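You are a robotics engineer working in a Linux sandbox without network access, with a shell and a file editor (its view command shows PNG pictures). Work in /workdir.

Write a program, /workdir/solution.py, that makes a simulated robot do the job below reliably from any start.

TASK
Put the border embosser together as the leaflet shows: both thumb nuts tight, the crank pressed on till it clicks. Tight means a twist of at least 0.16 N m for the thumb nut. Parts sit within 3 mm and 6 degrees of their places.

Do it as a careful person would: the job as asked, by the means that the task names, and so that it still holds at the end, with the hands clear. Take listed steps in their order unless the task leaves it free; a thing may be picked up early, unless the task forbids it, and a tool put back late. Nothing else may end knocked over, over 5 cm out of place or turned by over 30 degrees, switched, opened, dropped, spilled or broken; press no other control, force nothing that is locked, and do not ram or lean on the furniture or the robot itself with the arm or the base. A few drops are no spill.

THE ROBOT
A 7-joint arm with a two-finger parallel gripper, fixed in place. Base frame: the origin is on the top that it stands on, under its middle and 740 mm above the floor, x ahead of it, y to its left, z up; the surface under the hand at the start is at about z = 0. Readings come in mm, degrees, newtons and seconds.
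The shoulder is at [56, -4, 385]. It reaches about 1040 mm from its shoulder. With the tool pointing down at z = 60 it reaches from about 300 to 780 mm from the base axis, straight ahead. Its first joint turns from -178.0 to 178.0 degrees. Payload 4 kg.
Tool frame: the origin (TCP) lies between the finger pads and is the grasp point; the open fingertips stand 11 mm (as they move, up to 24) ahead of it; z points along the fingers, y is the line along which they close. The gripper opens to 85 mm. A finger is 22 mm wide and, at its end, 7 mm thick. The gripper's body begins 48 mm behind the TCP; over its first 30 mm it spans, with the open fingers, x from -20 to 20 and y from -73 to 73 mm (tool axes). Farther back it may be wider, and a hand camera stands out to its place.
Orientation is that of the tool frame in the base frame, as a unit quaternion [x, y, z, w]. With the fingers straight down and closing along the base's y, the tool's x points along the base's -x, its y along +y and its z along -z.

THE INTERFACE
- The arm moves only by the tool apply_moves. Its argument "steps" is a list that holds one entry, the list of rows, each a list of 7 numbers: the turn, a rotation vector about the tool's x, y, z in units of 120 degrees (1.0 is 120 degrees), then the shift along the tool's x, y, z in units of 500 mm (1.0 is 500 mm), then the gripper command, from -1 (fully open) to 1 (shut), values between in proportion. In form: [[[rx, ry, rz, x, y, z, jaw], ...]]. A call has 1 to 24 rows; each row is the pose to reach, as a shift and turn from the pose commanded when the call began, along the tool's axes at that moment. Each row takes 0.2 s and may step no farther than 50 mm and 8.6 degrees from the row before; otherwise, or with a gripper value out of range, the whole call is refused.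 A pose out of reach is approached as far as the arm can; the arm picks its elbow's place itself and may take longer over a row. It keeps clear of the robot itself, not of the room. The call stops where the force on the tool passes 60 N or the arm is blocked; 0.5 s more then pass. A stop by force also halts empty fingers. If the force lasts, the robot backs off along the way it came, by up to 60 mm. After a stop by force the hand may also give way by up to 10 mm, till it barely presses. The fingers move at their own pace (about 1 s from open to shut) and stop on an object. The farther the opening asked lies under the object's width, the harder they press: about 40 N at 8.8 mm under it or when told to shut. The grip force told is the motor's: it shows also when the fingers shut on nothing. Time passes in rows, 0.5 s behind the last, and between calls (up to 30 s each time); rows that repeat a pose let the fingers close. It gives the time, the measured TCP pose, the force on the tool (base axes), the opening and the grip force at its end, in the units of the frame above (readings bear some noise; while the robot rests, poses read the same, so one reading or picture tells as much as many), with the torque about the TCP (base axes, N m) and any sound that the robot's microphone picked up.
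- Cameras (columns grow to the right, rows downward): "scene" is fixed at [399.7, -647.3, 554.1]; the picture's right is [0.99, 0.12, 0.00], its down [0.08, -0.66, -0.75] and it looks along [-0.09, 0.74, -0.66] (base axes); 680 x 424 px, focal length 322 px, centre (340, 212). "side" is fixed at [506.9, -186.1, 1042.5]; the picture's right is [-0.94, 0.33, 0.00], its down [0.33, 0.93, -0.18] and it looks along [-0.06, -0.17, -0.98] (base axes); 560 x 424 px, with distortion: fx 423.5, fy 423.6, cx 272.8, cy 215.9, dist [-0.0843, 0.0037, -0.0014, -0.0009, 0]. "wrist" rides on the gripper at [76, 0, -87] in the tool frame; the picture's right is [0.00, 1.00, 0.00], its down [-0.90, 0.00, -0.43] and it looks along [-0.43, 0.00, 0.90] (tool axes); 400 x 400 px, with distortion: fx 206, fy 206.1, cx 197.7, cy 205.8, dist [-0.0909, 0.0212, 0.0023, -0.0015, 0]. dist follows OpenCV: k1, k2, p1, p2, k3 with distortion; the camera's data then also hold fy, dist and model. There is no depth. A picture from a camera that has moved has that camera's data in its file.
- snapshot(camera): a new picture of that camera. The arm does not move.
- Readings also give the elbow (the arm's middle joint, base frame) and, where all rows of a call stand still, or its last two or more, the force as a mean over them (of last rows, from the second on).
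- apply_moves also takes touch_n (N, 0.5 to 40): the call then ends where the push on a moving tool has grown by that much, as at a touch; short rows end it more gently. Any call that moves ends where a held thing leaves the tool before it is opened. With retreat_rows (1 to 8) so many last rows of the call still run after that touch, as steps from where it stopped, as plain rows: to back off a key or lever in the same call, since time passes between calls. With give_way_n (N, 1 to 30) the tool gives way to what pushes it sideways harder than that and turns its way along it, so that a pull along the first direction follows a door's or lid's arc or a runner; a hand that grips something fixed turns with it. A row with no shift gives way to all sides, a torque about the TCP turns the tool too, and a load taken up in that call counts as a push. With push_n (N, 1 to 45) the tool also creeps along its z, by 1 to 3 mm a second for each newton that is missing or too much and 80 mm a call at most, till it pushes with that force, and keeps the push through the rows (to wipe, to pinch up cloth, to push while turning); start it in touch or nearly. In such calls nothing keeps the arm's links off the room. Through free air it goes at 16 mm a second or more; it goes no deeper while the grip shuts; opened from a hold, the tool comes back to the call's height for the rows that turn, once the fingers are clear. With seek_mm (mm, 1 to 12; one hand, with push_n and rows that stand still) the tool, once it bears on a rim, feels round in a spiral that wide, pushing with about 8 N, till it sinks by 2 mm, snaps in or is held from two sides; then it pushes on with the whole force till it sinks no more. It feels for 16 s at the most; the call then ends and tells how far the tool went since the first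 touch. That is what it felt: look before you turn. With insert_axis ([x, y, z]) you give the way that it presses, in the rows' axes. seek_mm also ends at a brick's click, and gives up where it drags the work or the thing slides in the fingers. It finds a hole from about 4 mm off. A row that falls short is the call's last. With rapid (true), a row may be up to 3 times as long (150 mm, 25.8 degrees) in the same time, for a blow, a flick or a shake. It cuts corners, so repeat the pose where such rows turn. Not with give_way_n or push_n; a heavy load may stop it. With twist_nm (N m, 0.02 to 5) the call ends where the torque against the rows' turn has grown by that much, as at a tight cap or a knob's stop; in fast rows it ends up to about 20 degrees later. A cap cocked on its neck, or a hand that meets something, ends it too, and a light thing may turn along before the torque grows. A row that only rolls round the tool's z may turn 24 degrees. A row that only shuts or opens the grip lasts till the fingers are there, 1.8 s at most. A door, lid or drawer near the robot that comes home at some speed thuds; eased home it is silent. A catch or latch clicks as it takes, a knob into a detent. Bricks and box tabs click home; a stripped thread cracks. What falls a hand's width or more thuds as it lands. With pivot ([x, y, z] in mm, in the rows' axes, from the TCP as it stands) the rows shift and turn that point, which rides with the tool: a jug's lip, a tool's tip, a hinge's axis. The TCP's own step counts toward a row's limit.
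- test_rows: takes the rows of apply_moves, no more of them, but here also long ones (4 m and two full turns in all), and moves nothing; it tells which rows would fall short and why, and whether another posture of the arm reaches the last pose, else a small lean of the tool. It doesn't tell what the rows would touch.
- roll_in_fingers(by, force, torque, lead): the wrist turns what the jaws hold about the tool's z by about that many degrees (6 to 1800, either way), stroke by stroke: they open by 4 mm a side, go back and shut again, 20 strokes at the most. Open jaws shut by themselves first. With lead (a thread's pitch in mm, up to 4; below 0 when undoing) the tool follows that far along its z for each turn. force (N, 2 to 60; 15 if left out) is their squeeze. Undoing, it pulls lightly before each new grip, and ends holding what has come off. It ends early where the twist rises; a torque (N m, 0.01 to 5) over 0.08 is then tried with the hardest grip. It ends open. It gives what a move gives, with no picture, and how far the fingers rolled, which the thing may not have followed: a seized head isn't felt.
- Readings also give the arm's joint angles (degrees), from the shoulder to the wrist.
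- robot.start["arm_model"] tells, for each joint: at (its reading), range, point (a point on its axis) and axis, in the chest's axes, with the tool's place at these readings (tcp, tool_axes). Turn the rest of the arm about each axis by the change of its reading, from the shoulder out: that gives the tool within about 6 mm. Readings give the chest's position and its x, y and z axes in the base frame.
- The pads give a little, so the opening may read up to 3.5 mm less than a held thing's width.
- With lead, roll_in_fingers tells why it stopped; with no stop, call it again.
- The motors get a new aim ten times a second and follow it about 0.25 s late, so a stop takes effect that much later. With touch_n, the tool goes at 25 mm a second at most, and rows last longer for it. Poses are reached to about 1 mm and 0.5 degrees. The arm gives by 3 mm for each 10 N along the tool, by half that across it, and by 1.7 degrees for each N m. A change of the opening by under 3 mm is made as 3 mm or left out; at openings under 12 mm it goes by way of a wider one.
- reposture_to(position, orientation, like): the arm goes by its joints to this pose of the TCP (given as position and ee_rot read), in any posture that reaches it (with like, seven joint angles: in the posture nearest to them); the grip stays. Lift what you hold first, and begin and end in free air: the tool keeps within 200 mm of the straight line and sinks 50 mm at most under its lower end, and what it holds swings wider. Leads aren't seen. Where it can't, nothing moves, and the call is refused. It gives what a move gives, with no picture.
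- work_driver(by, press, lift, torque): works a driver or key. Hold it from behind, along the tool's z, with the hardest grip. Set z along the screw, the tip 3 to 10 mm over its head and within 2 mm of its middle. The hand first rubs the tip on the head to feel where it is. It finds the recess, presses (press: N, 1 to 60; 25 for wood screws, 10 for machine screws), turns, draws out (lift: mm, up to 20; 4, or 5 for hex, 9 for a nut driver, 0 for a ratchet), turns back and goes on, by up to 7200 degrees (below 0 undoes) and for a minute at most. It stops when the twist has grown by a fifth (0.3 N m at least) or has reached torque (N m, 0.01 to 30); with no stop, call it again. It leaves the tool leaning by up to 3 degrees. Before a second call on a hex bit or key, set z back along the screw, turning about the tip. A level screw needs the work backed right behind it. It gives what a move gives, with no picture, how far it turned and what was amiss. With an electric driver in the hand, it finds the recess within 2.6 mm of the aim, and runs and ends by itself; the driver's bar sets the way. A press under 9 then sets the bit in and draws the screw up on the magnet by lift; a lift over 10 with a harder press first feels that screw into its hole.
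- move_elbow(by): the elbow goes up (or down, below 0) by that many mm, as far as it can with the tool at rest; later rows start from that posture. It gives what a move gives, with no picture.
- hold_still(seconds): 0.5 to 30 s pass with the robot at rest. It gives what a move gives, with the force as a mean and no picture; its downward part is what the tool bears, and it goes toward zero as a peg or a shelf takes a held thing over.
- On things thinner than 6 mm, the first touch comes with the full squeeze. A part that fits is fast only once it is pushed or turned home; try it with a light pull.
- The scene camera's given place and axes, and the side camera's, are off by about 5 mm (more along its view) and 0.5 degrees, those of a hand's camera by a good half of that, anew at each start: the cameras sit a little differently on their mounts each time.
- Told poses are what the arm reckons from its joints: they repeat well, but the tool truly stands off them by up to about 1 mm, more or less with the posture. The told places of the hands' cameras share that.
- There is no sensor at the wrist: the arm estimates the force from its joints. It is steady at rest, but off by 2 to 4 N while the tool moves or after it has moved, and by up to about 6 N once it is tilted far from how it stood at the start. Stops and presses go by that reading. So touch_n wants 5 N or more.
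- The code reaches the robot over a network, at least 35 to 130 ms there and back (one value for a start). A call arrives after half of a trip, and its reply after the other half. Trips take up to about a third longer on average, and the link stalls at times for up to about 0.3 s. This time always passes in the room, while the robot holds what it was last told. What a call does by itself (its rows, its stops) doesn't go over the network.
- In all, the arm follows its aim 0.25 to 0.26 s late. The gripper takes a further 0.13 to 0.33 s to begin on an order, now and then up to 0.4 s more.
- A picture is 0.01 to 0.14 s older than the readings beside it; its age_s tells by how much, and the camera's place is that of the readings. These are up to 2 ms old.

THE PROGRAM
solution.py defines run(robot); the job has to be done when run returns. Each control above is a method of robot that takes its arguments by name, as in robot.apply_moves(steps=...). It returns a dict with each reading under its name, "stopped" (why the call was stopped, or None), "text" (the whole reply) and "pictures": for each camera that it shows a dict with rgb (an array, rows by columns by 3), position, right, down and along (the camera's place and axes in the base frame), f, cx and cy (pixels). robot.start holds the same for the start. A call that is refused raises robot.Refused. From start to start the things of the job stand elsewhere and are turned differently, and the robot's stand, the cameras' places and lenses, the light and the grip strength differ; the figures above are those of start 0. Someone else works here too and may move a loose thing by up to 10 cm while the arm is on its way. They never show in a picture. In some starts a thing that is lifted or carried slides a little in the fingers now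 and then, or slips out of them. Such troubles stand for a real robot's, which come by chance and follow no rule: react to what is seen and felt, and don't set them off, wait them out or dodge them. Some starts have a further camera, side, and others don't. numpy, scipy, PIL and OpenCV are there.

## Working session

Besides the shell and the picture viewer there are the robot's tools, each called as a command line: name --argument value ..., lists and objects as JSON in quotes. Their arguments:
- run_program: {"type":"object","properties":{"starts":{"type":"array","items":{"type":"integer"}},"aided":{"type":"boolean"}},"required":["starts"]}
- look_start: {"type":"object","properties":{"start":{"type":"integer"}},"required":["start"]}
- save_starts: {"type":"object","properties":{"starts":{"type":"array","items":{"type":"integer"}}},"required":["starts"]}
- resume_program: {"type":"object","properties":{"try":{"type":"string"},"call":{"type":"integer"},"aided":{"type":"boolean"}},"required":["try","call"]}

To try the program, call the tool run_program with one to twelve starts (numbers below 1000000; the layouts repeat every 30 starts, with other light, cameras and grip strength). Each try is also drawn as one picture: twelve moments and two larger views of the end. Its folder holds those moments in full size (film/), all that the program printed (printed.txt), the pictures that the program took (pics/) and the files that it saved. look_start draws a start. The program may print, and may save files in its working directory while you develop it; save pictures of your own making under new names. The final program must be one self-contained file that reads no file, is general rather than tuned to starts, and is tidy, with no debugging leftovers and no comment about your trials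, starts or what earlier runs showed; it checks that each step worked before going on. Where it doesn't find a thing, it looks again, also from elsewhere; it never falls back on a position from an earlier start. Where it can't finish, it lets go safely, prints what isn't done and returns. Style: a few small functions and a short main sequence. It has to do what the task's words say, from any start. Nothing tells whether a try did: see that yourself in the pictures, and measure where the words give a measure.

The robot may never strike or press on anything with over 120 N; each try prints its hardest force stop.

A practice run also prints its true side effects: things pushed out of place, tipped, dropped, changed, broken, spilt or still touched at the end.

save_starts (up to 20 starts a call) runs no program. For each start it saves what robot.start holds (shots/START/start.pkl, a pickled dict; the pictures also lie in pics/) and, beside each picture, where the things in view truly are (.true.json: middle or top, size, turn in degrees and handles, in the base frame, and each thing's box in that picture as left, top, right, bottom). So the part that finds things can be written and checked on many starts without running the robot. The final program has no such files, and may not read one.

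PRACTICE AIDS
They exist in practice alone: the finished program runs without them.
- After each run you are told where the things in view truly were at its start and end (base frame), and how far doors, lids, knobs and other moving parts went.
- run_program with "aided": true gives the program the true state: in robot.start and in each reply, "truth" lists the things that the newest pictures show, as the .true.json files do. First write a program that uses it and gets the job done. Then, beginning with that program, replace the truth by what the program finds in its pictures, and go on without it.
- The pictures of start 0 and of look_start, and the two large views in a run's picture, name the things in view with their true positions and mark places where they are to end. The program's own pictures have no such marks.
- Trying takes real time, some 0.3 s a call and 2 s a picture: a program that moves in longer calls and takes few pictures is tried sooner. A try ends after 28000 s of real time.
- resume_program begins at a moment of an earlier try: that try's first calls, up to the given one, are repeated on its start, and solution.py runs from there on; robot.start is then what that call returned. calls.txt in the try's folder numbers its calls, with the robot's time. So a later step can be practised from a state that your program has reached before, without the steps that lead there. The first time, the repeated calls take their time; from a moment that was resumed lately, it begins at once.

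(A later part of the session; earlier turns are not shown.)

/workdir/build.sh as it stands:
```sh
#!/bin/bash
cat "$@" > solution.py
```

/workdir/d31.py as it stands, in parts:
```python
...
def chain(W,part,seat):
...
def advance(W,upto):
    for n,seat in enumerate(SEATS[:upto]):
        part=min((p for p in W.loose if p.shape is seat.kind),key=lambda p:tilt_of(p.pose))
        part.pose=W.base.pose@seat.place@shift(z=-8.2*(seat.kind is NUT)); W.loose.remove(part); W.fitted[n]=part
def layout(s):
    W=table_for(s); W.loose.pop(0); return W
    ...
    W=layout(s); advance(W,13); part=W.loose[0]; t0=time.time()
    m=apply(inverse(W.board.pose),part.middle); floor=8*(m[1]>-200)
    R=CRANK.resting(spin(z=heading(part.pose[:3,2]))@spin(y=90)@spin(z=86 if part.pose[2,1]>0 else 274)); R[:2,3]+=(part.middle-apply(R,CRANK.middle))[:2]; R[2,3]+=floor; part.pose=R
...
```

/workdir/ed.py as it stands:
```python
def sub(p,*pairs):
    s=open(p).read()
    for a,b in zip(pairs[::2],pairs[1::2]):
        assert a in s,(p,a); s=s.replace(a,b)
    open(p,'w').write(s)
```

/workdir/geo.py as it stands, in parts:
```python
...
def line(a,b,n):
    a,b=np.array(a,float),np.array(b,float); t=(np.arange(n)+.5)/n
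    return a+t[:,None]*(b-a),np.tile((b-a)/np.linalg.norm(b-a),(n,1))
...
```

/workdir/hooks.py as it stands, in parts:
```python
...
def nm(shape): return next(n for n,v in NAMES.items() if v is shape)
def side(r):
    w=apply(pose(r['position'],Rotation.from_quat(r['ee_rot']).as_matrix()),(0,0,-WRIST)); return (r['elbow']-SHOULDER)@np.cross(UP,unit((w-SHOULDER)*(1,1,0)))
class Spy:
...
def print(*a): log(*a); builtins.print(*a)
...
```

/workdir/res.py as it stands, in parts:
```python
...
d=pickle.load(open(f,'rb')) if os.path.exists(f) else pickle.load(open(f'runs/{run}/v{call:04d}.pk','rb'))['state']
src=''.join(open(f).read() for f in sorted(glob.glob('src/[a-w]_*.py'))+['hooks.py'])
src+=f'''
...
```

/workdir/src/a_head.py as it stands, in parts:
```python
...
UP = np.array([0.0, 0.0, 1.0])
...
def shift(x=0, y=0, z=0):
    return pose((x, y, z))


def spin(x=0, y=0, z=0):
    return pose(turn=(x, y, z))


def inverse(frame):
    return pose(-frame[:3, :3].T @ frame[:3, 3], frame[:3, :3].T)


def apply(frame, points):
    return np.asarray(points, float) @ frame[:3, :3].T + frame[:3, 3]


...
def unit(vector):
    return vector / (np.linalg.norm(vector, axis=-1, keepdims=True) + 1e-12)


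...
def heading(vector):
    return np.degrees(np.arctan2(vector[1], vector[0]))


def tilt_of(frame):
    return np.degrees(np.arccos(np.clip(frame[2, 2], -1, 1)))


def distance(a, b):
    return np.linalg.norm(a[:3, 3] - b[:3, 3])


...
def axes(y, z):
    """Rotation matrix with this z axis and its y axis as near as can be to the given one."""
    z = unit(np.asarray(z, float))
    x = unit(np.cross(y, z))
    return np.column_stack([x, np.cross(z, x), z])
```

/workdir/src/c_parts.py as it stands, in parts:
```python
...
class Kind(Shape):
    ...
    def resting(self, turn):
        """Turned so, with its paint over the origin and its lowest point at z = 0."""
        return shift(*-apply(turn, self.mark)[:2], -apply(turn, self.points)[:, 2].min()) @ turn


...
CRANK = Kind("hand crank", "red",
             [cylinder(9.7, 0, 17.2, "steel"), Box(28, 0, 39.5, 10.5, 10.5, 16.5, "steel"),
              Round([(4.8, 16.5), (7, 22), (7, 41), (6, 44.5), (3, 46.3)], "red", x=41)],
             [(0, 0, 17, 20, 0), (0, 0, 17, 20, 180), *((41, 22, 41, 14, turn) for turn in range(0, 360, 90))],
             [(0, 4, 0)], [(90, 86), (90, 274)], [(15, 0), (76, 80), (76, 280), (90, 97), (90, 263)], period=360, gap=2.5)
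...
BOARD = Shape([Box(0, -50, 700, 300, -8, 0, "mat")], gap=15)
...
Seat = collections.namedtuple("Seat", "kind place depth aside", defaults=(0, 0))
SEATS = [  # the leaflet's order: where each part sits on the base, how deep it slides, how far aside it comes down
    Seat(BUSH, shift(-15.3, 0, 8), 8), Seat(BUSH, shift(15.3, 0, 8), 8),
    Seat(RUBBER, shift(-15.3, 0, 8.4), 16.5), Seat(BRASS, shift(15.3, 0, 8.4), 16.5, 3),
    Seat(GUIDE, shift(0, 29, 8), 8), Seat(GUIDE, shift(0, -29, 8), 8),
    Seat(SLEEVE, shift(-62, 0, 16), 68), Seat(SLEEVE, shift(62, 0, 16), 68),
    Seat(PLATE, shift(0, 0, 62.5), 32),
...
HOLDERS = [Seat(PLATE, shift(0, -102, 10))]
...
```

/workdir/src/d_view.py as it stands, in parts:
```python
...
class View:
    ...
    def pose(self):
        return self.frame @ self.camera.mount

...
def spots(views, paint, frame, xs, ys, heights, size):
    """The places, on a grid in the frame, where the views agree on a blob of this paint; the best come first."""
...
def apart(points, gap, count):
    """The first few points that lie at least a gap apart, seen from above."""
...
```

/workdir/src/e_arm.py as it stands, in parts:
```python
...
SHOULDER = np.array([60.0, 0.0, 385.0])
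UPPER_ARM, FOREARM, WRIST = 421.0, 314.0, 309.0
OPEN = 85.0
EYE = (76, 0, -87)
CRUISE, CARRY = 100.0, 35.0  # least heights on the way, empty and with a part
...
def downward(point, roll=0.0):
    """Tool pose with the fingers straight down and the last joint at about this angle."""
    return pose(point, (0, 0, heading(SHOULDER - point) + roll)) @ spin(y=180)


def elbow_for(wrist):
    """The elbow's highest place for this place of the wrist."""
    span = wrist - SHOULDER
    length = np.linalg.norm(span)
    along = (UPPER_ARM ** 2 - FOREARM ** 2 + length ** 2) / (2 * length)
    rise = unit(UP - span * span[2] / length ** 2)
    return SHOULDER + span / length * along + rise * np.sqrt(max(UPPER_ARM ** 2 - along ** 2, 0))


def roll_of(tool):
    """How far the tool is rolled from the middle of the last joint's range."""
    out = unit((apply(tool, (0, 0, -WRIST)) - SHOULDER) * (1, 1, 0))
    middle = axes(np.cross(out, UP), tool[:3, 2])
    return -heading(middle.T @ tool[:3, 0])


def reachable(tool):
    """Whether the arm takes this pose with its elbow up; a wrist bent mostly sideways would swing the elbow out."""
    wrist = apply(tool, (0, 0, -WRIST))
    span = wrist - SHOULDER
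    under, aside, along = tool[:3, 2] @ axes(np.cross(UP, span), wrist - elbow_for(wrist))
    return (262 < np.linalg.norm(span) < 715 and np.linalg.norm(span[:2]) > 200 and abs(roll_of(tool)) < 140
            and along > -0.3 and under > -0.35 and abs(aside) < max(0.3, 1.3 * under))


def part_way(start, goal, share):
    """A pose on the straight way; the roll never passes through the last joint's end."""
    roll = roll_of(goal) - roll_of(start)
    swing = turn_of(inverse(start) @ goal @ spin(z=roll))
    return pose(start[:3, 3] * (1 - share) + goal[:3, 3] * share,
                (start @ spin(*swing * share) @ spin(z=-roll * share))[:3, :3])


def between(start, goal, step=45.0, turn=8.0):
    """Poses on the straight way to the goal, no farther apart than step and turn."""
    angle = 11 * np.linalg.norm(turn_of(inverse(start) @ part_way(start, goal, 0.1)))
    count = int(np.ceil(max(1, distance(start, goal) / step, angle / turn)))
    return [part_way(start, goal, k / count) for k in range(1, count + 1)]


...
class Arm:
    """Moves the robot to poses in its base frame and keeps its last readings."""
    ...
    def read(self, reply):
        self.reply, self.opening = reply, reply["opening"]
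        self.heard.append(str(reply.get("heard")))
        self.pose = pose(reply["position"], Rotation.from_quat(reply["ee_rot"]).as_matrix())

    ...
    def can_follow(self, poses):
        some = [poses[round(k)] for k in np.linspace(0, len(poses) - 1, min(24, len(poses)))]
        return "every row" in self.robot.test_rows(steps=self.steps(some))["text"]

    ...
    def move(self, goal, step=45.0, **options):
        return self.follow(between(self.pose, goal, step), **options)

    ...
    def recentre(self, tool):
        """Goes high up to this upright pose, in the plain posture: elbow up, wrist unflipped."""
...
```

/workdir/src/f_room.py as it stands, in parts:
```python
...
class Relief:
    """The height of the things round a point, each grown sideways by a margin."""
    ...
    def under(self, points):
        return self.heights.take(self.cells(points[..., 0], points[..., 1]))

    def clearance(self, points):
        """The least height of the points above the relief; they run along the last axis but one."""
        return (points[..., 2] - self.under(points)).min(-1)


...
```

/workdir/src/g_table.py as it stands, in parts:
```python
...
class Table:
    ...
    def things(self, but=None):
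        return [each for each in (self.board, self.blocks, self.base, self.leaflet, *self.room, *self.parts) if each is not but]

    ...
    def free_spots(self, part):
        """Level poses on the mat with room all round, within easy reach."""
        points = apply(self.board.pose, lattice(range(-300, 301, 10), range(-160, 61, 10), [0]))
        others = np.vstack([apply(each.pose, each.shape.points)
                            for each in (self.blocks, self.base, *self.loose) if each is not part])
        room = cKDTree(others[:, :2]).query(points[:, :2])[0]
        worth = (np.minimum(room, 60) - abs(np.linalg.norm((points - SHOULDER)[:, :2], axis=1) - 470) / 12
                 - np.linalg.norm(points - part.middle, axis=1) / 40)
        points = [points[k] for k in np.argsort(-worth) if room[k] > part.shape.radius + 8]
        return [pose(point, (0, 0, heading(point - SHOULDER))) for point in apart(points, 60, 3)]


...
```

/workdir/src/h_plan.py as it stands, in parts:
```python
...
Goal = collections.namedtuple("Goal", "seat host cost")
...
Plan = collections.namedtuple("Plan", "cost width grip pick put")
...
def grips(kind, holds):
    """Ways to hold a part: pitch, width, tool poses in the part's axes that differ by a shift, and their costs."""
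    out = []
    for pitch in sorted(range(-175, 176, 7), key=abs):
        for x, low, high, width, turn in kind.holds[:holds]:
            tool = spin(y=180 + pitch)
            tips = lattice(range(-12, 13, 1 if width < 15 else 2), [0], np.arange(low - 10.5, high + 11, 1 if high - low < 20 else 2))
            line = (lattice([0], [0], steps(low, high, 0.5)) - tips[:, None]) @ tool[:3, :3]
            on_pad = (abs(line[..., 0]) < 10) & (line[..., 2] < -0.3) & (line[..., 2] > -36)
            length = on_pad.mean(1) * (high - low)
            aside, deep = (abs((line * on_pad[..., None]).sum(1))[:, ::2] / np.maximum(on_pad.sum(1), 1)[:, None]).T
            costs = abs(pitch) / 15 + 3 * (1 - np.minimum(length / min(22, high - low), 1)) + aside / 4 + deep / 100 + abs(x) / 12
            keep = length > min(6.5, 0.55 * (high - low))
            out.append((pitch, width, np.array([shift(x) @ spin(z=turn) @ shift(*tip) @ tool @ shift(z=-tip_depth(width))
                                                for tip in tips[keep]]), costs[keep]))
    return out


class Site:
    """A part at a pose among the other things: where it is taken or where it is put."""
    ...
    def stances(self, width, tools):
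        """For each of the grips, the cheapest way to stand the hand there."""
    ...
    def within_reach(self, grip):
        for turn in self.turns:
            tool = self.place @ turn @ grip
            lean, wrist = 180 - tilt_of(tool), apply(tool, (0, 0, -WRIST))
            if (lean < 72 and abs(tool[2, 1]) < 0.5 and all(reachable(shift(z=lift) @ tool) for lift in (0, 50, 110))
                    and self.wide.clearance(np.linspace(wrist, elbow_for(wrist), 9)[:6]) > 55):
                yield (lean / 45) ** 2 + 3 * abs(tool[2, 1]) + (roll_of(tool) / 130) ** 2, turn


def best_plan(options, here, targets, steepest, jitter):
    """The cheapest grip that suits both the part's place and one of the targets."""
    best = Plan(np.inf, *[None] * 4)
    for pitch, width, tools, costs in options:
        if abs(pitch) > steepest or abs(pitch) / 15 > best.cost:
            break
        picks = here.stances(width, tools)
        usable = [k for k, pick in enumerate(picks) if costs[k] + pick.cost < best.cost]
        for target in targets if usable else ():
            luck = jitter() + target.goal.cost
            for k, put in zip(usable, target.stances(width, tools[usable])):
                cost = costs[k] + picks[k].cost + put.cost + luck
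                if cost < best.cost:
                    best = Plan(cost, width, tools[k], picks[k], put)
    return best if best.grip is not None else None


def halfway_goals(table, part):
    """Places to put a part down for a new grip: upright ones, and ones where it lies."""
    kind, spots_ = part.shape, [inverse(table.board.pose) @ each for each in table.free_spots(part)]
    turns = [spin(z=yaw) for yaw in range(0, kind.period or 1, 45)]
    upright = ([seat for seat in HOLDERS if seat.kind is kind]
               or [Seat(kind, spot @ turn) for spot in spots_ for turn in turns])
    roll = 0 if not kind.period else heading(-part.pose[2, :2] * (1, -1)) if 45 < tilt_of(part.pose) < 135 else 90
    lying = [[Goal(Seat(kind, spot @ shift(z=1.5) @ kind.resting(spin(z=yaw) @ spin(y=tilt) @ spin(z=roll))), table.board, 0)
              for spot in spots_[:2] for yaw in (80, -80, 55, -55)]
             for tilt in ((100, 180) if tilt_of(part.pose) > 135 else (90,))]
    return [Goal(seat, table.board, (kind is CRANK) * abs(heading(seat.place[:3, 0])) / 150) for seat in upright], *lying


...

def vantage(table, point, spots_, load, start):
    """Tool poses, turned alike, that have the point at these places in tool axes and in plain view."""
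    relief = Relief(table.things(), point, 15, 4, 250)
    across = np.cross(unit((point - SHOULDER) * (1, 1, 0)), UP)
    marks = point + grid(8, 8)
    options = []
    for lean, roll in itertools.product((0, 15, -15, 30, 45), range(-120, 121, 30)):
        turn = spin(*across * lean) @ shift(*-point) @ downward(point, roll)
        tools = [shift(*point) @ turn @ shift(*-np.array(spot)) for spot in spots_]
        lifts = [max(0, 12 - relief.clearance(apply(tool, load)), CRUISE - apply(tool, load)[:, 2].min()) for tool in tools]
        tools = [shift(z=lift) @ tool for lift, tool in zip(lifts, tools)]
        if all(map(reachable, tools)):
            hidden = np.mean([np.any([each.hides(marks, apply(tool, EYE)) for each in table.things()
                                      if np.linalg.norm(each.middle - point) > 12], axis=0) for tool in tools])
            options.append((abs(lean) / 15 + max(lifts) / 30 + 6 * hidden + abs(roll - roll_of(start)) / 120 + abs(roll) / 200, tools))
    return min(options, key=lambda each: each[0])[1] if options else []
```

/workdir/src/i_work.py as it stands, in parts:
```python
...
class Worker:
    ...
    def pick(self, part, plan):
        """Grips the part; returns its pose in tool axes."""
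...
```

```bash
cd /workdir && cat > t6.py <<'E'


def run(robot):
    arm = Arm(robot); out = open('log.txt', 'w')
    J = lambda: np.round(arm.reply['joint angles']).astype(int).tolist()[1:]
    def side():
        r = arm.reply; w = apply(arm.pose, (0, 0, -WRIST))
        return round((r['elbow'] - SHOULDER) @ np.cross(UP, unit((w - SHOULDER) * (1, 1, 0))))
    for D in (460, 560):
        for lean in (30, 45):
            for az in (180, 172, 155, 135, 110):
                o = spin(z=-40)[:3, :3]
                home = downward(SHOULDER * (1, 1, 0) + o @ (D, 0, 130))
                arm.recentre(home)
                d = o @ (np.cos(np.radians(az)), np.sin(np.radians(az)), 0); l = np.radians(lean)
                z = -(np.cos(l) * UP + np.sin(l) * d); y = np.cross(UP, d); R = axes(y, z)
                if R[2, 0] < 0: R = axes(-y, z)
                T = pose(home[:3, 3], R); t0 = arm.reply['time_s']
                ok = arm.can_follow(between(arm.pose, T))
                a = arm.move(T); j1, s1, e1 = J(), side(), round(distance(arm.pose, T))
                t1 = arm.reply['time_s']
                b = arm.move(home); 
                print(D, lean, az, reachable(T), ok, a, 't%.1f' % (t1 - t0), j1, 'side', s1, 'err', e1, '| back', b, J(), side(), file=out, flush=True)
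E
./build.sh src/[a-e]_*.py t6.py
```

```text
(no output)
```

run_program --starts '[0]'

```text
start 0: the program ran to its end; ended at 132 s after 100 calls; force stops 0; side effects: none; picture: runs/027_start0/film.png
truly, at the start (base frame, mm): bronze bush middle [141.0, -310.0, 16.0], turned -147.0 degrees; bronze bush middle [607.0, -410.0, 16.0], turned -167.0 degrees; bronze bush middle [445.0, -409.0, 16.0], turned -147.0 degrees; bronze bush middle [639.0, -341.0, 16.0], turned -96.0 degrees; brass pattern roller middle [272.0, -204.0, 51.0], turned -15.0 degrees; rubber roller middle [623.0, -160.0, 42.0], turned 50.0 degrees; strip guide middle [220.0, -190.0, 34.0], turned -20.0 degrees; spacer sleeve middle [225.0, -270.0, 31.0], turned 0.0 degrees; strip guide middle [730.0, -190.0, 34.0], turned 20.0 degrees; spacer sleeve middle [725.0, -270.0, 31.0], turned 0.0 degrees; bridge plate middle [475.0, -332.0, 22.0], turned 0.0 degrees; thumb nut middle [360.0, -312.0, 15.0], turned 50.0 degrees; thumb nut middle [789.0, -374.0, 15.0], turned 32.0 degrees; hand crank middle [208.0, -322.0, 17.0], turned -3.0 degrees; embosser base middle [475.0, -230.0, 50.0], turned 0.0 degrees; border embosser board middle [475.0, -280.0, 13.0], turned 0.0 degrees
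truly, at the end (base frame, mm): bronze bush middle [141.0, -310.0, 16.0], turned -147.0 degrees; bronze bush middle [607.0, -410.0, 16.0], turned -167.0 degrees; bronze bush middle [445.0, -409.0, 16.0], turned -147.0 degrees; bronze bush middle [639.0, -341.0, 16.0], turned -96.0 degrees; brass pattern roller middle [272.0, -204.0, 51.0], turned -15.0 degrees; rubber roller middle [623.0, -160.0, 42.0], turned 50.0 degrees; strip guide middle [220.0, -190.0, 34.0], turned -20.0 degrees; spacer sleeve middle [225.0, -270.0, 31.0], turned 0.0 degrees; strip guide middle [730.0, -190.0, 34.0], turned 20.0 degrees; spacer sleeve middle [725.0, -270.0, 31.0], turned 0.0 degrees; bridge plate middle [475.0, -332.0, 22.0], turned 0.0 degrees; thumb nut middle [360.0, -312.0, 15.0], turned 50.0 degrees; thumb nut middle [789.0, -374.0, 15.0], turned 32.0 degrees; hand crank middle [208.0, -322.0, 17.0], turned -3.0 degrees; border embosser board middle [475.0, -280.0, 13.0], turned 0.0 degrees; embosser base middle [475.0, -230.0, 50.0], turned 0.0 degrees
```

```bash
cd /workdir && cat runs/027_start0/log.txt
```

```text
460 30 180 False True True t1.8 [42, -20, 133, -27, -26, 31] side -77 err 1 | back True [43, 24, 104, -27, 38, 24] 72
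460 30 172 False True True t1.7 [40, -9, 133, -28, -25, 18] side -39 err 1 | back True [43, 22, 104, -24, 37, 22] 64
460 30 155 True True True t1.8 [40, 10, 130, -39, -18, 2] side 31 err 1 | back True [44, 24, 104, -27, 38, 24] 71
460 30 135 False True True t2.2 [48, 42, 123, -46, 4, -19] side 146 err 1 | back True [43, 22, 104, -25, 37, 23] 67
460 30 110 False True True t2.8 [61, 60, 111, -38, 31, -53] side 215 err 0 | back True [43, 20, 104, -23, 37, 20] 61
460 45 180 False True True t2.7 [53, -20, 144, -10, -62, 18] side -92 err 1 | back True [42, 16, 104, -18, 36, 16] 47
460 45 172 False True True t2.5 [51, -11, 144, -18, -62, 5] side -52 err 1 | back True [42, 15, 104, -18, 36, 16] 44
460 45 155 False True True t2.2 [50, 12, 139, -33, -45, -17] side 45 err 1 | back True [43, 17, 104, -20, 37, 18] 51
460 45 135 False True True t2.4 [58, 44, 128, -52, -11, -27] side 176 err 1 | back True [44, 24, 104, -27, 38, 24] 72
460 45 110 False True True t3.0 [75, 69, 110, -38, 33, -64] side 257 err 1 | back True [43, 22, 104, -24, 37, 22] 65
560 30 180 True True True t1.6 [43, -1, 115, -3, -8, 4] side -10 err 1 | back True [51, 3, 81, -3, 48, 2] 3
560 30 172 True True True t1.6 [44, 7, 114, -6, -7, -6] side 19 err 1 | back True [51, 3, 81, -3, 48, 2] 4
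560 30 155 True True True t1.8 [46, 24, 112, -10, 0, -27] side 79 err 1 | back True [51, 2, 81, -2, 48, 2] 0
560 30 135 False True True t2.2 [52, 36, 104, -9, 14, -52] side 125 err 0 | back True [51, 1, 81, -1, 48, 1] -2
560 30 110 True True True t2.8 [58, 43, 90, -9, 37, -78] side 142 err 1 | back True [51, 2, 81, -1, 48, 1] 0
560 45 180 False True True t2.2 [49, -2, 127, -2, -41, 2] side -17 err 0 | back True [51, 3, 81, -3, 48, 2] 3
560 45 172 False True True t2.3 [49, 10, 126, -6, -38, -10] side 35 err 1 | back True [51, 0, 81, 0, 48, 0] -5
560 45 155 False True True t2.2 [54, 33, 122, -15, -24, -33] side 128 err 0 | back True [51, 0, 81, 0, 48, 0] -7
560 45 135 False True True t2.5 [63, 51, 111, -13, 3, -62] side 196 err 1 | back True [51, 0, 81, 0, 48, 0] -4
560 45 110 False True True t2.9 [69, 53, 91, -6, 36, -89] side 185 err 0 | back True [51, 2, 81, -2, 48, 2] 1
```

```bash
cd /workdir && grep -E "test:" runs/026_start*/log.txt | cut -c1-260
```

```text
runs/026_start71/log.txt:  #43 test: would fall short: row 17, 18, 19, 20, 21, 22, 23, 24 (row 17: joint 6 at its end (1 is at the shoulder); short by 39.0 mm and 0.0 degrees; no clear posture reaches the last pose from here)
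runs/026_start71/log.txt:  #46 test: would fall short: row 18, 19, 20, 21, 22, 23, 24 (row 18: the arm would meet the robot's body; short by 36.0 mm and 0.0 degrees; no clear posture reaches the last pose from here)
```

```bash
cd /workdir && python3 - <<'E'
from ed import sub
s=open('src/e_arm.py').read()
a=s.index('def elbow_for(wrist):'); b=s.index('def roll_of')
s=s[:a]+'''def elbow_for(tool):
    """Where the elbow will be: high up, and swung to the side that the hand leans to."""
    span = apply(tool, WRIST) - SHOULDER
    length, side = np.linalg.norm(span), unit(np.cross(UP, span))
    along = (UPPER_ARM ** 2 - FOREARM ** 2 + length ** 2) / (2 * length)
    rise = unit(np.cross(span / length, side) - 1.6 * side * (side @ tool[:3, 2]))
    return SHOULDER + span / length * along + rise * np.sqrt(max(UPPER_ARM ** 2 - along ** 2, 0))


'''+s[b:]
a=s.index('def reachable(tool):'); b=s.index('def part_way')
s=s[:a]+'''def reachable(tool):
    """Whether the arm takes this pose with its elbow up."""
    wrist = apply(tool, WRIST)
    span = wrist - SHOULDER
    return (262 < np.linalg.norm(span) < 715 and np.linalg.norm(span[:2]) > 200 and abs(roll_of(tool)) < 140
            and unit(wrist - elbow_for(tool)) @ tool[:3, 2] > -0.25)


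'''+s[b:]
s=s.replace('UPPER_ARM, FOREARM, WRIST = 421.0, 314.0, 309.0\nOPEN = 85.0\nEYE = (76, 0, -87)','UPPER_ARM, FOREARM, OPEN = 421.0, 314.0, 85.0\nWRIST, EYE = (0, 0, -309), (76, 0, -87)  # in tool axes').replace('(0, 0, -WRIST)','WRIST')
open('src/e_arm.py','w').write(s)
sub('hooks.py','(0,0,-WRIST)','WRIST')
sub('src/h_plan.py','''            lean, wrist = 180 - tilt_of(tool), apply(tool, (0, 0, -WRIST))
            if (lean < 72 and abs(tool[2, 1]) < 0.5 and all(reachable(shift(z=lift) @ tool) for lift in (0, 50, 110))
                    and self.wide.clearance(np.linspace(wrist, elbow_for(wrist), 9)[:6]) > 55):
                yield (lean / 45) ** 2 + 3 * abs(tool[2, 1]) + (roll_of(tool) / 130) ** 2, turn''',
'''            lean, aside = 180 - tilt_of(tool), unit(np.cross(UP, tool[:3, 3] - SHOULDER)) @ tool[:3, 2]
            if (lean < 72 and abs(tool[2, 1]) < 0.5 and all(reachable(shift(z=lift) @ tool) for lift in (0, 50, 110))
                    and self.wide.clearance(np.linspace(apply(tool, WRIST), elbow_for(tool), 9)) > 55):
                yield (lean / 45) ** 2 + 3 * abs(tool[2, 1]) + 4 * aside ** 2 + (roll_of(tool) / 130) ** 2, turn''',
'for yaw in (80, -80, 55, -55)]','for yaw in (0, 180, 70, -70)]')
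sub('d31.py','floor=8*(m[1]>-200)','floor=8*(m[2]>6 or m[1]>-213)')
E
export OMP_NUM_THREADS=1; (python3 d31.py 0 15 > v/o1.txt 2>&1 & python3 d31.py 15 30 > v/o2.txt 2>&1; wait); cat v/o1.txt v/o2.txt
```

```text
0 [-267.  -92.    9.] sh [-415.  230.]  U34/56 w14 y2z28; D0/0 w20 y0z2; 7s
1 [  -7. -214.    5.] sh [-415.  230.]  U20/70 w14 y0z32; D0/0 w20 y0z2; 3s
2 [-117. -208.    5.] sh [365. 230.]  U62/28 w14 y5z20 g2.5; D0/0 w20 y0z2; 2s
3 [ 162. -146.    9.] sh [365. 280.]  U34/56 w14 y2z28; D0/0 w20 y0z2; 3s
4 [-170. -202.    5.] sh [315. 280.]  L9/9 w14 y-4z34; U34/56 w14 y2z28; D0/0 w20 y0z2; 6s
5 [ 186. -212.    5.] sh [315. 280.]  U34/56 w14 y-4z32; D0/0 w20 y0z2; 2s
6 [ 306. -124.    9.] sh [282. 288.]  U34/56 w14 y2z28; D0/0 w20 y0z2; 3s
7 [ 213. -175.    9.] sh [315. 280.]  U34/56 w14 y2z28; D0/0 w20 y0z2; 3s
8 [-231. -141.    9.] sh [365. 230.]  L16/16 w14 y-1z36; U20/70 w14 y0z32; D0/0 w20 y0z2; 6s
9 [-181. -117.    9.] sh [425. 170.]  U34/56 w14 y2z28; D0/0 w20 y0z2; 4s
10 [-134. -204.    8.] sh [365. 230.]  U27/63 w14 y-1z31; D0/0 w20 y0z2; 2s
11 [-323.  -79.    9.] sh [365. 280.]  L16/16 w14 y-1z36; U34/56 w14 y2z28; D0/0 w20 y0z2; 4s
12 [-222. -135.    9.] sh [365. 280.]  U34/56 w14 y2z27; D7/7 w20 y0z4; 2s
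13 [ 240. -201.    5.] sh [365. 230.]  L7/7 w14 y-3z32; U34/56 w14 y2z27; D0/0 w20 y0z2; 4s
14 [ -38. -165.    9.] sh [-415.  230.]  U27/63 w14 y1z31; D0/0 w20 y0z2; 2s
15 [  14. -184.    9.] sh [365. 230.]  U27/63 w14 y1z29 g4.5; D0/0 w20 y0z2; 7s
16 [-170.  -69.    9.] sh [282. 288.]  U34/56 w14 y2z28; D0/0 w20 y0z2; 2s
17 [-172. -157.    9.] sh [365. 280.]  L7/7 w14 y-2z32; U34/56 w14 y2z28; D0/0 w20 y0z2; 6s
18 [ -86. -168.    9.] sh [365. 230.]  U20/70 w14 y0z32; D0/0 w20 y0z2; 2s
19 [-226. -201.    5.] sh [-233.  288.]  U34/56 w14 y2z27; D0/0 w20 y0z2; 2s
20 [ 265. -120.    9.] sh [365. 230.]  L7/7 w14 y-2z34; U34/56 w14 y2z27; D0/0 w20 y0z2; 4s
21 [-162. -135.    9.] sh [365. 230.]  L7/7 w14 y-2z32; U34/56 w14 y2z28; D0/0 w20 y0z2; 6s
22 [ -89. -183.    9.] sh [282. 288.]  U27/63 w14 y1z31; D0/0 w20 y0z2; 2s
23 [ 177. -181.    9.] sh [282. 288.]  U34/56 w14 y2z28; D0/0 w20 y0z2; 4s
24 [  72. -181.    9.] sh [365. 230.]  U34/56 w14 y2z27; D0/0 w20 y0z2; 2s
25 [  31. -197.    5.] sh [365. 230.]  U27/63 w14 y1z29 g4.5; D0/0 w20 y0z2; 3s
26 [ 153. -208.    5.] sh [365. 230.]  U34/56 w14 y2z27; D0/0 w20 y0z2; 2s
27 [-132. -120.    9.] sh [-465. -120.]  L7/7 w14 y-2z34; L7/7 w14 y-2z32; L7/7 w14 y-2z32; L7/7 w14 y-2z32; L7/7 w14 y-2z32; LOOP 10s
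28 [ -37. -160.    9.] sh [315. 280.]  U34/56 w14 y2z28; D0/0 w20 y0z2; 3s
29 [ 263. -154.    9.] sh [315. 280.]  U20/70 w14 y0z32; D0/0 w20 y0z2; 2s
```

```bash
cd /workdir && python3 - <<'E'
from ed import sub
sub('src/h_plan.py','abs(line[..., 0]) < 10)','abs(line[..., 0]) < 10.5)','lean < 72','lean < 64','yield (lean / 45) ** 2 +','yield (lean / 45) ** 3 +')
E
cat > d33.py <<'E'
from d31 import *
s=int(sys.argv[1]); W=layout(s); advance(W,13); part=W.loose[0]
others=W.things(part)
up,ly=halfway_goals(W,part)
targets=[Site(CRANK,g.host.pose@g.seat.place,others,[np.eye(4)],g) for g in up]
print([round(heading(g.seat.place[:3,0])) for g in up])
for g in ly:
  here=Site(CRANK,shift(z=-1.5)@g.host.pose@g.seat.place,others,CRANK.flips); print(g.seat.place[:3,3],heading(g.seat.place[:3,2]).round())
  for pitch,width,tools,costs in grips(CRANK,None):
    if width!=14 or not 25<abs(pitch)<70 or not len(tools): continue
    p=here.stances(width,tools); ok=[k for k,x in enumerate(p) if x.cost<99]
    if ok: print('   ',pitch,'pick ok',len(ok),'puts',[sum(x.cost<99 for x in t.stances(width,tools[ok])) for t in targets],[len(list(t.within_reach(tools[len(tools)//2]))) for t in targets])
E
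OMP_NUM_THREADS=1 python3 d33.py 27
```

```text
[-150, -120, -90, -60, -30, 0, 30, 60, 120, 150, 180]
[-127.06 -197.18   11.18] -6.0
    42 pick ok 71 puts [0, 0, 0, 0, 0, np.int64(70), np.int64(69), np.int64(69), np.int64(69), np.int64(69), np.int64(70)] [0, 0, 0, 0, 0, 1, 1, 1, 1, 1, 1]
    49 pick ok 62 puts [0, 0, 0, 0, 0, 0, np.int64(51), np.int64(62), np.int64(59), np.int64(62), np.int64(62)] [0, 0, 0, 0, 0, 1, 1, 1, 1, 1, 1]
    56 pick ok 57 puts [0, 0, 0, 0, 0, 0, 0, np.int64(57), np.int64(56), np.int64(57), 0] [0, 0, 0, 0, 0, 1, 1, 1, 1, 1, 1]
    63 pick ok 67 puts [0, 0, 0, 0, 0, 0, 0, np.int64(67), np.int64(67), np.int64(67), 0] [0, 0, 0, 0, 0, 1, 1, 1, 1, 1, 0]
[ -52.94 -122.82   11.18] 174.0
[ -67.74 -207.54   11.18] 64.0
    -49 pick ok 65 puts [np.int64(61), 0, 0, 0, 0, 0, 0, 0, np.int64(61), np.int64(65), np.int64(65)] [1, 0, 0, 0, 1, 1, 1, 0, 1, 1, 1]
    -56 pick ok 60 puts [np.int64(59), 0, 0, 0, 0, 0, 0, 0, np.int64(59), np.int64(60), np.int64(60)] [1, 0, 0, 0, 1, 1, 1, 0, 1, 1, 1]
    56 pick ok 20 puts [0, 0, 0, 0, 0, 0, 0, np.int64(20), np.int64(19), np.int64(20), 0] [0, 0, 0, 0, 0, 1, 1, 1, 1, 1, 1]
    -63 pick ok 67 puts [0, 0, 0, 0, 0, 0, 0, 0, np.int64(19), np.int64(22), np.int64(22)] [0, 0, 0, 0, 1, 1, 1, 0, 1, 1, 1]
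    63 pick ok 66 puts [0, 0, 0, 0, 0, 0, 0, np.int64(66), np.int64(66), np.int64(66), 0] [0, 0, 0, 0, 0, 1, 1, 1, 1, 1, 0]
[-137.61 -137.89   11.18] -76.0
    35 pick ok 25 puts [0, 0, 0, 0, np.int64(23), np.int64(23), np.int64(23), np.int64(23), np.int64(23), np.int64(23), np.int64(23)] [0, 0, 0, 0, 1, 1, 1, 1, 1, 1, 1]
    42 pick ok 73 puts [0, 0, 0, 0, 0, np.int64(72), np.int64(71), np.int64(71), np.int64(71), np.int64(71), np.int64(72)] [0, 0, 0, 0, 0, 1, 1, 1, 1, 1, 1]
    49 pick ok 61 puts [0, 0, 0, 0, 0, 0, np.int64(50), np.int64(61), np.int64(58), np.int64(61), np.int64(61)] [0, 0, 0, 0, 0, 1, 1, 1, 1, 1, 1]
    -56 pick ok 57 puts [np.int64(56), 0, 0, 0, 0, 0, 0, 0, np.int64(56), np.int64(57), np.int64(57)] [1, 0, 0, 0, 1, 1, 1, 0, 1, 1, 1]
    56 pick ok 57 puts [0, 0, 0, 0, 0, 0, 0, np.int64(57), np.int64(56), np.int64(57), 0] [0, 0, 0, 0, 0, 1, 1, 1, 1, 1, 1]
    -63 pick ok 68 puts [0, 0, 0, 0, 0, 0, 0, 0, np.int64(19), np.int64(22), np.int64(22)] [0, 0, 0, 0, 1, 1, 1, 0, 1, 1, 1]
    63 pick ok 68 puts [0, 0, 0, 0, 0, 0, 0, np.int64(67), np.int64(67), np.int64(67), 0] [0, 0, 0, 0, 0, 1, 1, 1, 1, 1, 0]
[-140.56 -142.69   11.18] 3.0
    42 pick ok 51 puts [0, 0, 0, 0, 0, np.int64(50), np.int64(49), np.int64(49), np.int64(49), np.int64(49), np.int64(50)] [0, 0, 0, 0, 0, 1, 1, 1, 1, 1, 1]
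    49 pick ok 59 puts [0, 0, 0, 0, 0, 0, np.int64(48), np.int64(59), np.int64(56), np.int64(59), np.int64(59)] [0, 0, 0, 0, 0, 1, 1, 1, 1, 1, 1]
    56 pick ok 56 puts [0, 0, 0, 0, 0, 0, 0, np.int64(56), np.int64(55), np.int64(56), 0] [0, 0, 0, 0, 0, 1, 1, 1, 1, 1, 1]
    63 pick ok 67 puts [0, 0, 0, 0, 0, 0, 0, np.int64(67), np.int64(67), np.int64(67), 0] [0, 0, 0, 0, 0, 1, 1, 1, 1, 1, 0]
[-79.44 -57.31  11.18] -177.0
[ -80.34 -143.32   11.18] 73.0
[-160.56  -85.88   11.18] -67.0
    35 pick ok 25 puts [0, 0, 0, 0, np.int64(23), np.int64(23), np.int64(23), np.int64(23), np.int64(23), np.int64(23), np.int64(23)] [0, 0, 0, 0, 1, 1, 1, 1, 1, 1, 1]
    42 pick ok 76 puts [0, 0, 0, 0, 0, np.int64(74), np.int64(71), np.int64(72), np.int64(71), np.int64(72), np.int64(74)] [0, 0, 0, 0, 0, 1, 1, 1, 1, 1, 1]
    49 pick ok 63 puts [0, 0, 0, 0, 0, 0, np.int64(51), np.int64(63), np.int64(59), np.int64(63), np.int64(63)] [0, 0, 0, 0, 0, 1, 1, 1, 1, 1, 1]
    56 pick ok 62 puts [0, 0, 0, 0, 0, 0, 0, np.int64(62), np.int64(61), np.int64(62), 0] [0, 0, 0, 0, 0, 1, 1, 1, 1, 1, 1]
    -63 pick ok 67 puts [0, 0, 0, 0, 0, 0, 0, 0, np.int64(19), np.int64(22), np.int64(22)] [0, 0, 0, 0, 1, 1, 1, 0, 1, 1, 1]
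    63 pick ok 67 puts [0, 0, 0, 0, 0, 0, 0, np.int64(67), np.int64(67), np.int64(67), 0] [0, 0, 0, 0, 0, 1, 1, 1, 1, 1, 0]
```

```bash
cd /workdir && python3 - <<'E'
s=open('src/h_plan.py').read()
a=s.index('def best_plan('); b=s.index('def vantage')
s=s[:a]+'''def best_plan(table, part, place, goals, jitter):
    """The cheapest grip that suits both this place of the part and one of the goals; seats want an upright hand."""
    kind, others = part.shape, table.things(part)
    here = Site(kind, place, others, kind.flips)
    targets = [Site(kind, goal.host.pose @ goal.seat.place, others, [np.eye(4)], goal) for goal in goals]
    exact = any(goal.host is table.base for goal in goals)
    best = Plan(np.inf, *[None] * 4)
    for pitch, width, tools, costs in grips(kind, 2 if exact and kind is CRANK else None):
        if exact and abs(pitch) > 22 or abs(pitch) / 15 > best.cost:
            break
        picks = here.stances(width, tools)
        usable = [k for k, pick in enumerate(picks) if costs[k] + pick.cost < best.cost]
        for target in targets if usable else ():
            luck = jitter() + target.goal.cost
            for k, put in zip(usable, target.stances(width, tools[usable])):
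                cost = costs[k] + picks[k].cost + put.cost + luck
                if cost < best.cost:
                    best = Plan(cost, width, tools[k], picks[k], put)
    return best if best.grip is not None else None


def upright_goals(table, part):
    """Places where the part can stand: its holders, or else free spots."""
    kind = part.shape
    seats = ([seat for seat in HOLDERS if seat.kind is kind]
             or [Seat(kind, spot @ spin(z=yaw)) for spot in table.free_spots(part) for yaw in range(0, kind.period or 1, 45)])
    return [Goal(seat, table.board, (kind is CRANK) * abs(heading(seat.place[:3, 0])) / 150) for seat in seats]


def lying_goals(table, part, tilt):
    """Places to lay the part down at this tilt; each costs as much as standing it up from there."""
    kind, upright, goals = part.shape, upright_goals(table, part), []
    roll = 0 if not kind.period else heading(-part.pose[2, :2] * (1, -1)) if 45 < tilt_of(part.pose) < 135 else 90
    for spot, yaw in itertools.product(table.free_spots(part)[:2], (0, 180, 70, -70)):
        rest = kind.resting(spin(z=yaw) @ spin(y=tilt) @ spin(z=roll))
        place = spot @ shift(*-apply(rest, kind.middle)[:2]) @ rest
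        onward = tilt < 135 and best_plan(table, part, table.board.pose @ place, upright, lambda: 0)
        goals.append(Goal(Seat(kind, shift(z=1.5) @ place), table.board, onward.cost / 2 if onward else 10))
    return goals


def plan_move(table, part, seat, jitter):
    """How to take a part and where to put it: in its seat if one grip will do, else halfway there."""
    def towards(goals):
        return best_plan(table, part, part.pose, goals, jitter) if goals else None
    plan = seat and towards([Goal(seat, table.base, 0)]) or towards(upright_goals(table, part))
    for tilt in (100, 180) if tilt_of(part.pose) > 135 else (90,):
        plan = plan or towards(lying_goals(table, part, tilt))
    return plan


'''+s[b:]
open('src/h_plan.py','w').write(s)
from ed import sub
sub('src/g_table.py','''        """Level poses on the mat with room all round, within easy reach."""''','''        """Level poses on the mat, in its axes, with room all round and within easy reach."""''',
'''        return [pose(point, (0, 0, heading(point - SHOULDER))) for point in apart(points, 60, 3)]''',
'''        return [inverse(self.board.pose) @ pose(point, (0, 0, heading(point - SHOULDER))) for point in apart(points, 60, 3)]''')
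E
export OMP_NUM_THREADS=1; (python3 d31.py 0 15 > v/o1.txt 2>&1 & python3 d31.py 15 30 > v/o2.txt 2>&1; wait); cat v/o1.txt v/o2.txt | cut -d']' -f3-  | paste - - 
```

```text
  U48/42 w14 y4z24; D0/0 w20 y0z2; 7s	  L7/7 w14 y-2z34; U34/56 w14 y2z28; D0/0 w20 y0z2; 22s
  U62/28 w14 y6z22; D0/0 w20 y0z2; 2s	  U34/56 w14 y2z28; D0/0 w20 y0z2; 3s
  L9/9 w14 y-4z34; U34/56 w14 y2z28; D0/0 w20 y0z2; 22s	  U34/56 w14 y-4z32; D0/0 w20 y0z2; 2s
  U41/49 w14 y3z26; D0/0 w20 y0z2; 3s	  U34/56 w14 y2z28; D0/0 w20 y0z2; 2s
  L16/16 w14 y-1z36; U34/56 w14 y2z28; D0/0 w20 y0z2; 21s	  U48/42 w14 y4z24; D0/0 w20 y0z2; 3s
  U34/56 w14 y0z30; D0/0 w20 y0z2; 2s	  L16/16 w14 y-1z36; U34/56 w14 y2z28; D0/0 w20 y0z2; 19s
  U55/35 w14 y5z22; D0/0 w20 y0z2; 1s	  L7/7 w14 y-3z32; U41/49 w14 y3z26; D0/0 w20 y0z2; 21s
  U27/63 w14 y1z31; D0/0 w20 y0z2; 2s	  U27/63 w14 y1z29 g4.5; D0/0 w20 y0z2; 7s
  U34/56 w14 y2z28; D0/0 w20 y0z2; 3s	  L7/7 w14 y-2z32; U34/56 w14 y2z28; D0/0 w20 y0z2; 25s
  L7/7 w14 y-2z34; U41/49 w14 y3z26; D0/0 w20 y0z2; 22s	  U55/35 w14 y5z22; D0/0 w20 y0z2; 2s
  L7/7 w14 y-2z34; U41/49 w14 y3z26; D0/0 w20 y0z2; 22s	  L7/7 w14 y-2z32; U34/56 w14 y2z28; D0/0 w20 y0z2; 21s
  U27/63 w14 y1z31; D0/0 w20 y0z2; 2s	  U41/49 w14 y3z26; D0/0 w20 y0z2; 3s
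  U55/35 w14 y5z22; D0/0 w20 y0z2; 2s	  U41/49 w14 y3z26; D0/0 w20 y0z2; 2s
  U41/49 w14 y3z26; D0/0 w20 y0z2; 1s	  L7/7 w14 y-2z34; U48/42 w14 y4z24; D0/0 w20 y0z2; 20s
  U34/56 w14 y2z28; D0/0 w20 y0z2; 2s	  U27/63 w14 y1z29 g4.5; D0/0 w20 y0z2; 2s
```

```bash
cd /workdir && cat > d34.py <<'E'
# Monte Carlo of dropped parts
from d31 import *
rng=np.random.default_rng(int(sys.argv[1])); T0=time.time()
while time.time()-T0<float(sys.argv[2]):
    s=rng.integers(30); n=rng.integers(14); W=layout(s); advance(W,n); seat=SEATS[n]; K=seat.kind
    part=[p for p in W.loose if p.shape is K][0]; others=W.things(part)
    for _ in range(200):
        lies=K.lies[rng.integers(1,len(K.lies))] if rng.random()<.8 or K is CRANK else K.lies[0]
        R=spin(z=rng.uniform(0,360))@lies[0]
        p=np.array([rng.normal(0,130),rng.uniform(-235,165),0]); P=W.board.pose@shift(*p)@R
        rel=Relief(others,P[:3,3],0.6); pts=apply(P,K.skin); pts[:,2]-=8
        low=pts[pts[:,2]<1.5]; h=rel.under(low)
        if h.max()-h.min()>0.6 or h.max()>26: continue
        if (pts[:,2]+h.max()-rel.under(pts)).min()<-0.5: continue
        part.pose=shift(z=h.max()-8)@P; break
    else: continue
    gap=min([(cKDTree(apply(o.pose,o.shape.points)[:,:2]).query(pts[:,:2])[0].min(),nm(o.shape)) for o in others if o.shape is not BOARD])
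    t0=time.time(); t=tilt_of(part.pose); P=part.pose; c=chain(W,part,seat)
    print(s,n,nm(K),p[:2].round(),'z%.0f t%.0f'%(h.max(),t),'gap %.0f %s'%gap,c,'%.0fs'%(time.time()-t0),flush=True)
    if 'NONE' in c or 'LOOP' in c: pickle.dump((s,n,P),open(f'v/none_{sys.argv[1]}_{s}_{n}.pk','wb'))
E
export OMP_NUM_THREADS=1; (python3 d34.py 1 480 > v/o1.txt 2>&1 & python3 d34.py 2 480 > v/o2.txt 2>&1; wait); cat v/o1.txt v/o2.txt | wc -l; cat v/o1.txt v/o2.txt | grep -E "NONE|LOOP|Error" | cut -c1-170;  cat v/o1.txt v/o2.txt | awk '{print $3, $NF}' | sort | awk '{a[$1]=a[$1]" "$2} END{for(k in a) print k,a[k]}'
```

```text
46
0 8 PLATE [-68. 143.] z0 t90 gap 9 LEAFLET  NONE 1s
15 0 BUSH [ 25. 154.] z0 t90 gap 7 LEAFLET  NONE 40s
13 8 PLATE [-248.  131.] z0 t90 gap 39 LEAFLET  NONE 1s
27 5 GUIDE [397. 138.] z0 t90 gap 164 LEAFLET  NONE 18s
19 8 PLATE [ 15. 143.] z0 t90 gap 15 LEAFLET  NONE 1s
13 8 PLATE [ 341. -217.] z0 t90 gap 8 CRANK  NONE 0s
13 8 PLATE [-136.  140.] z0 t90 gap 7 LEAFLET  NONE 0s
NUT  0s 0s 20s 20s 21s 22s 34s
PLATE  0s 0s 1s 1s 1s 1s
RUBBER  1s 2s
BUSH  102s 105s 10s 14s 18s 3s 40s 41s 4s 4s 4s 50s 66s 6s 7s 88s 88s 8s 8s 94s
SLEEVE  47s 5s
BRASS  14s 1s 2s 3s
GUIDE  0s 13s 14s 18s 1s
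```

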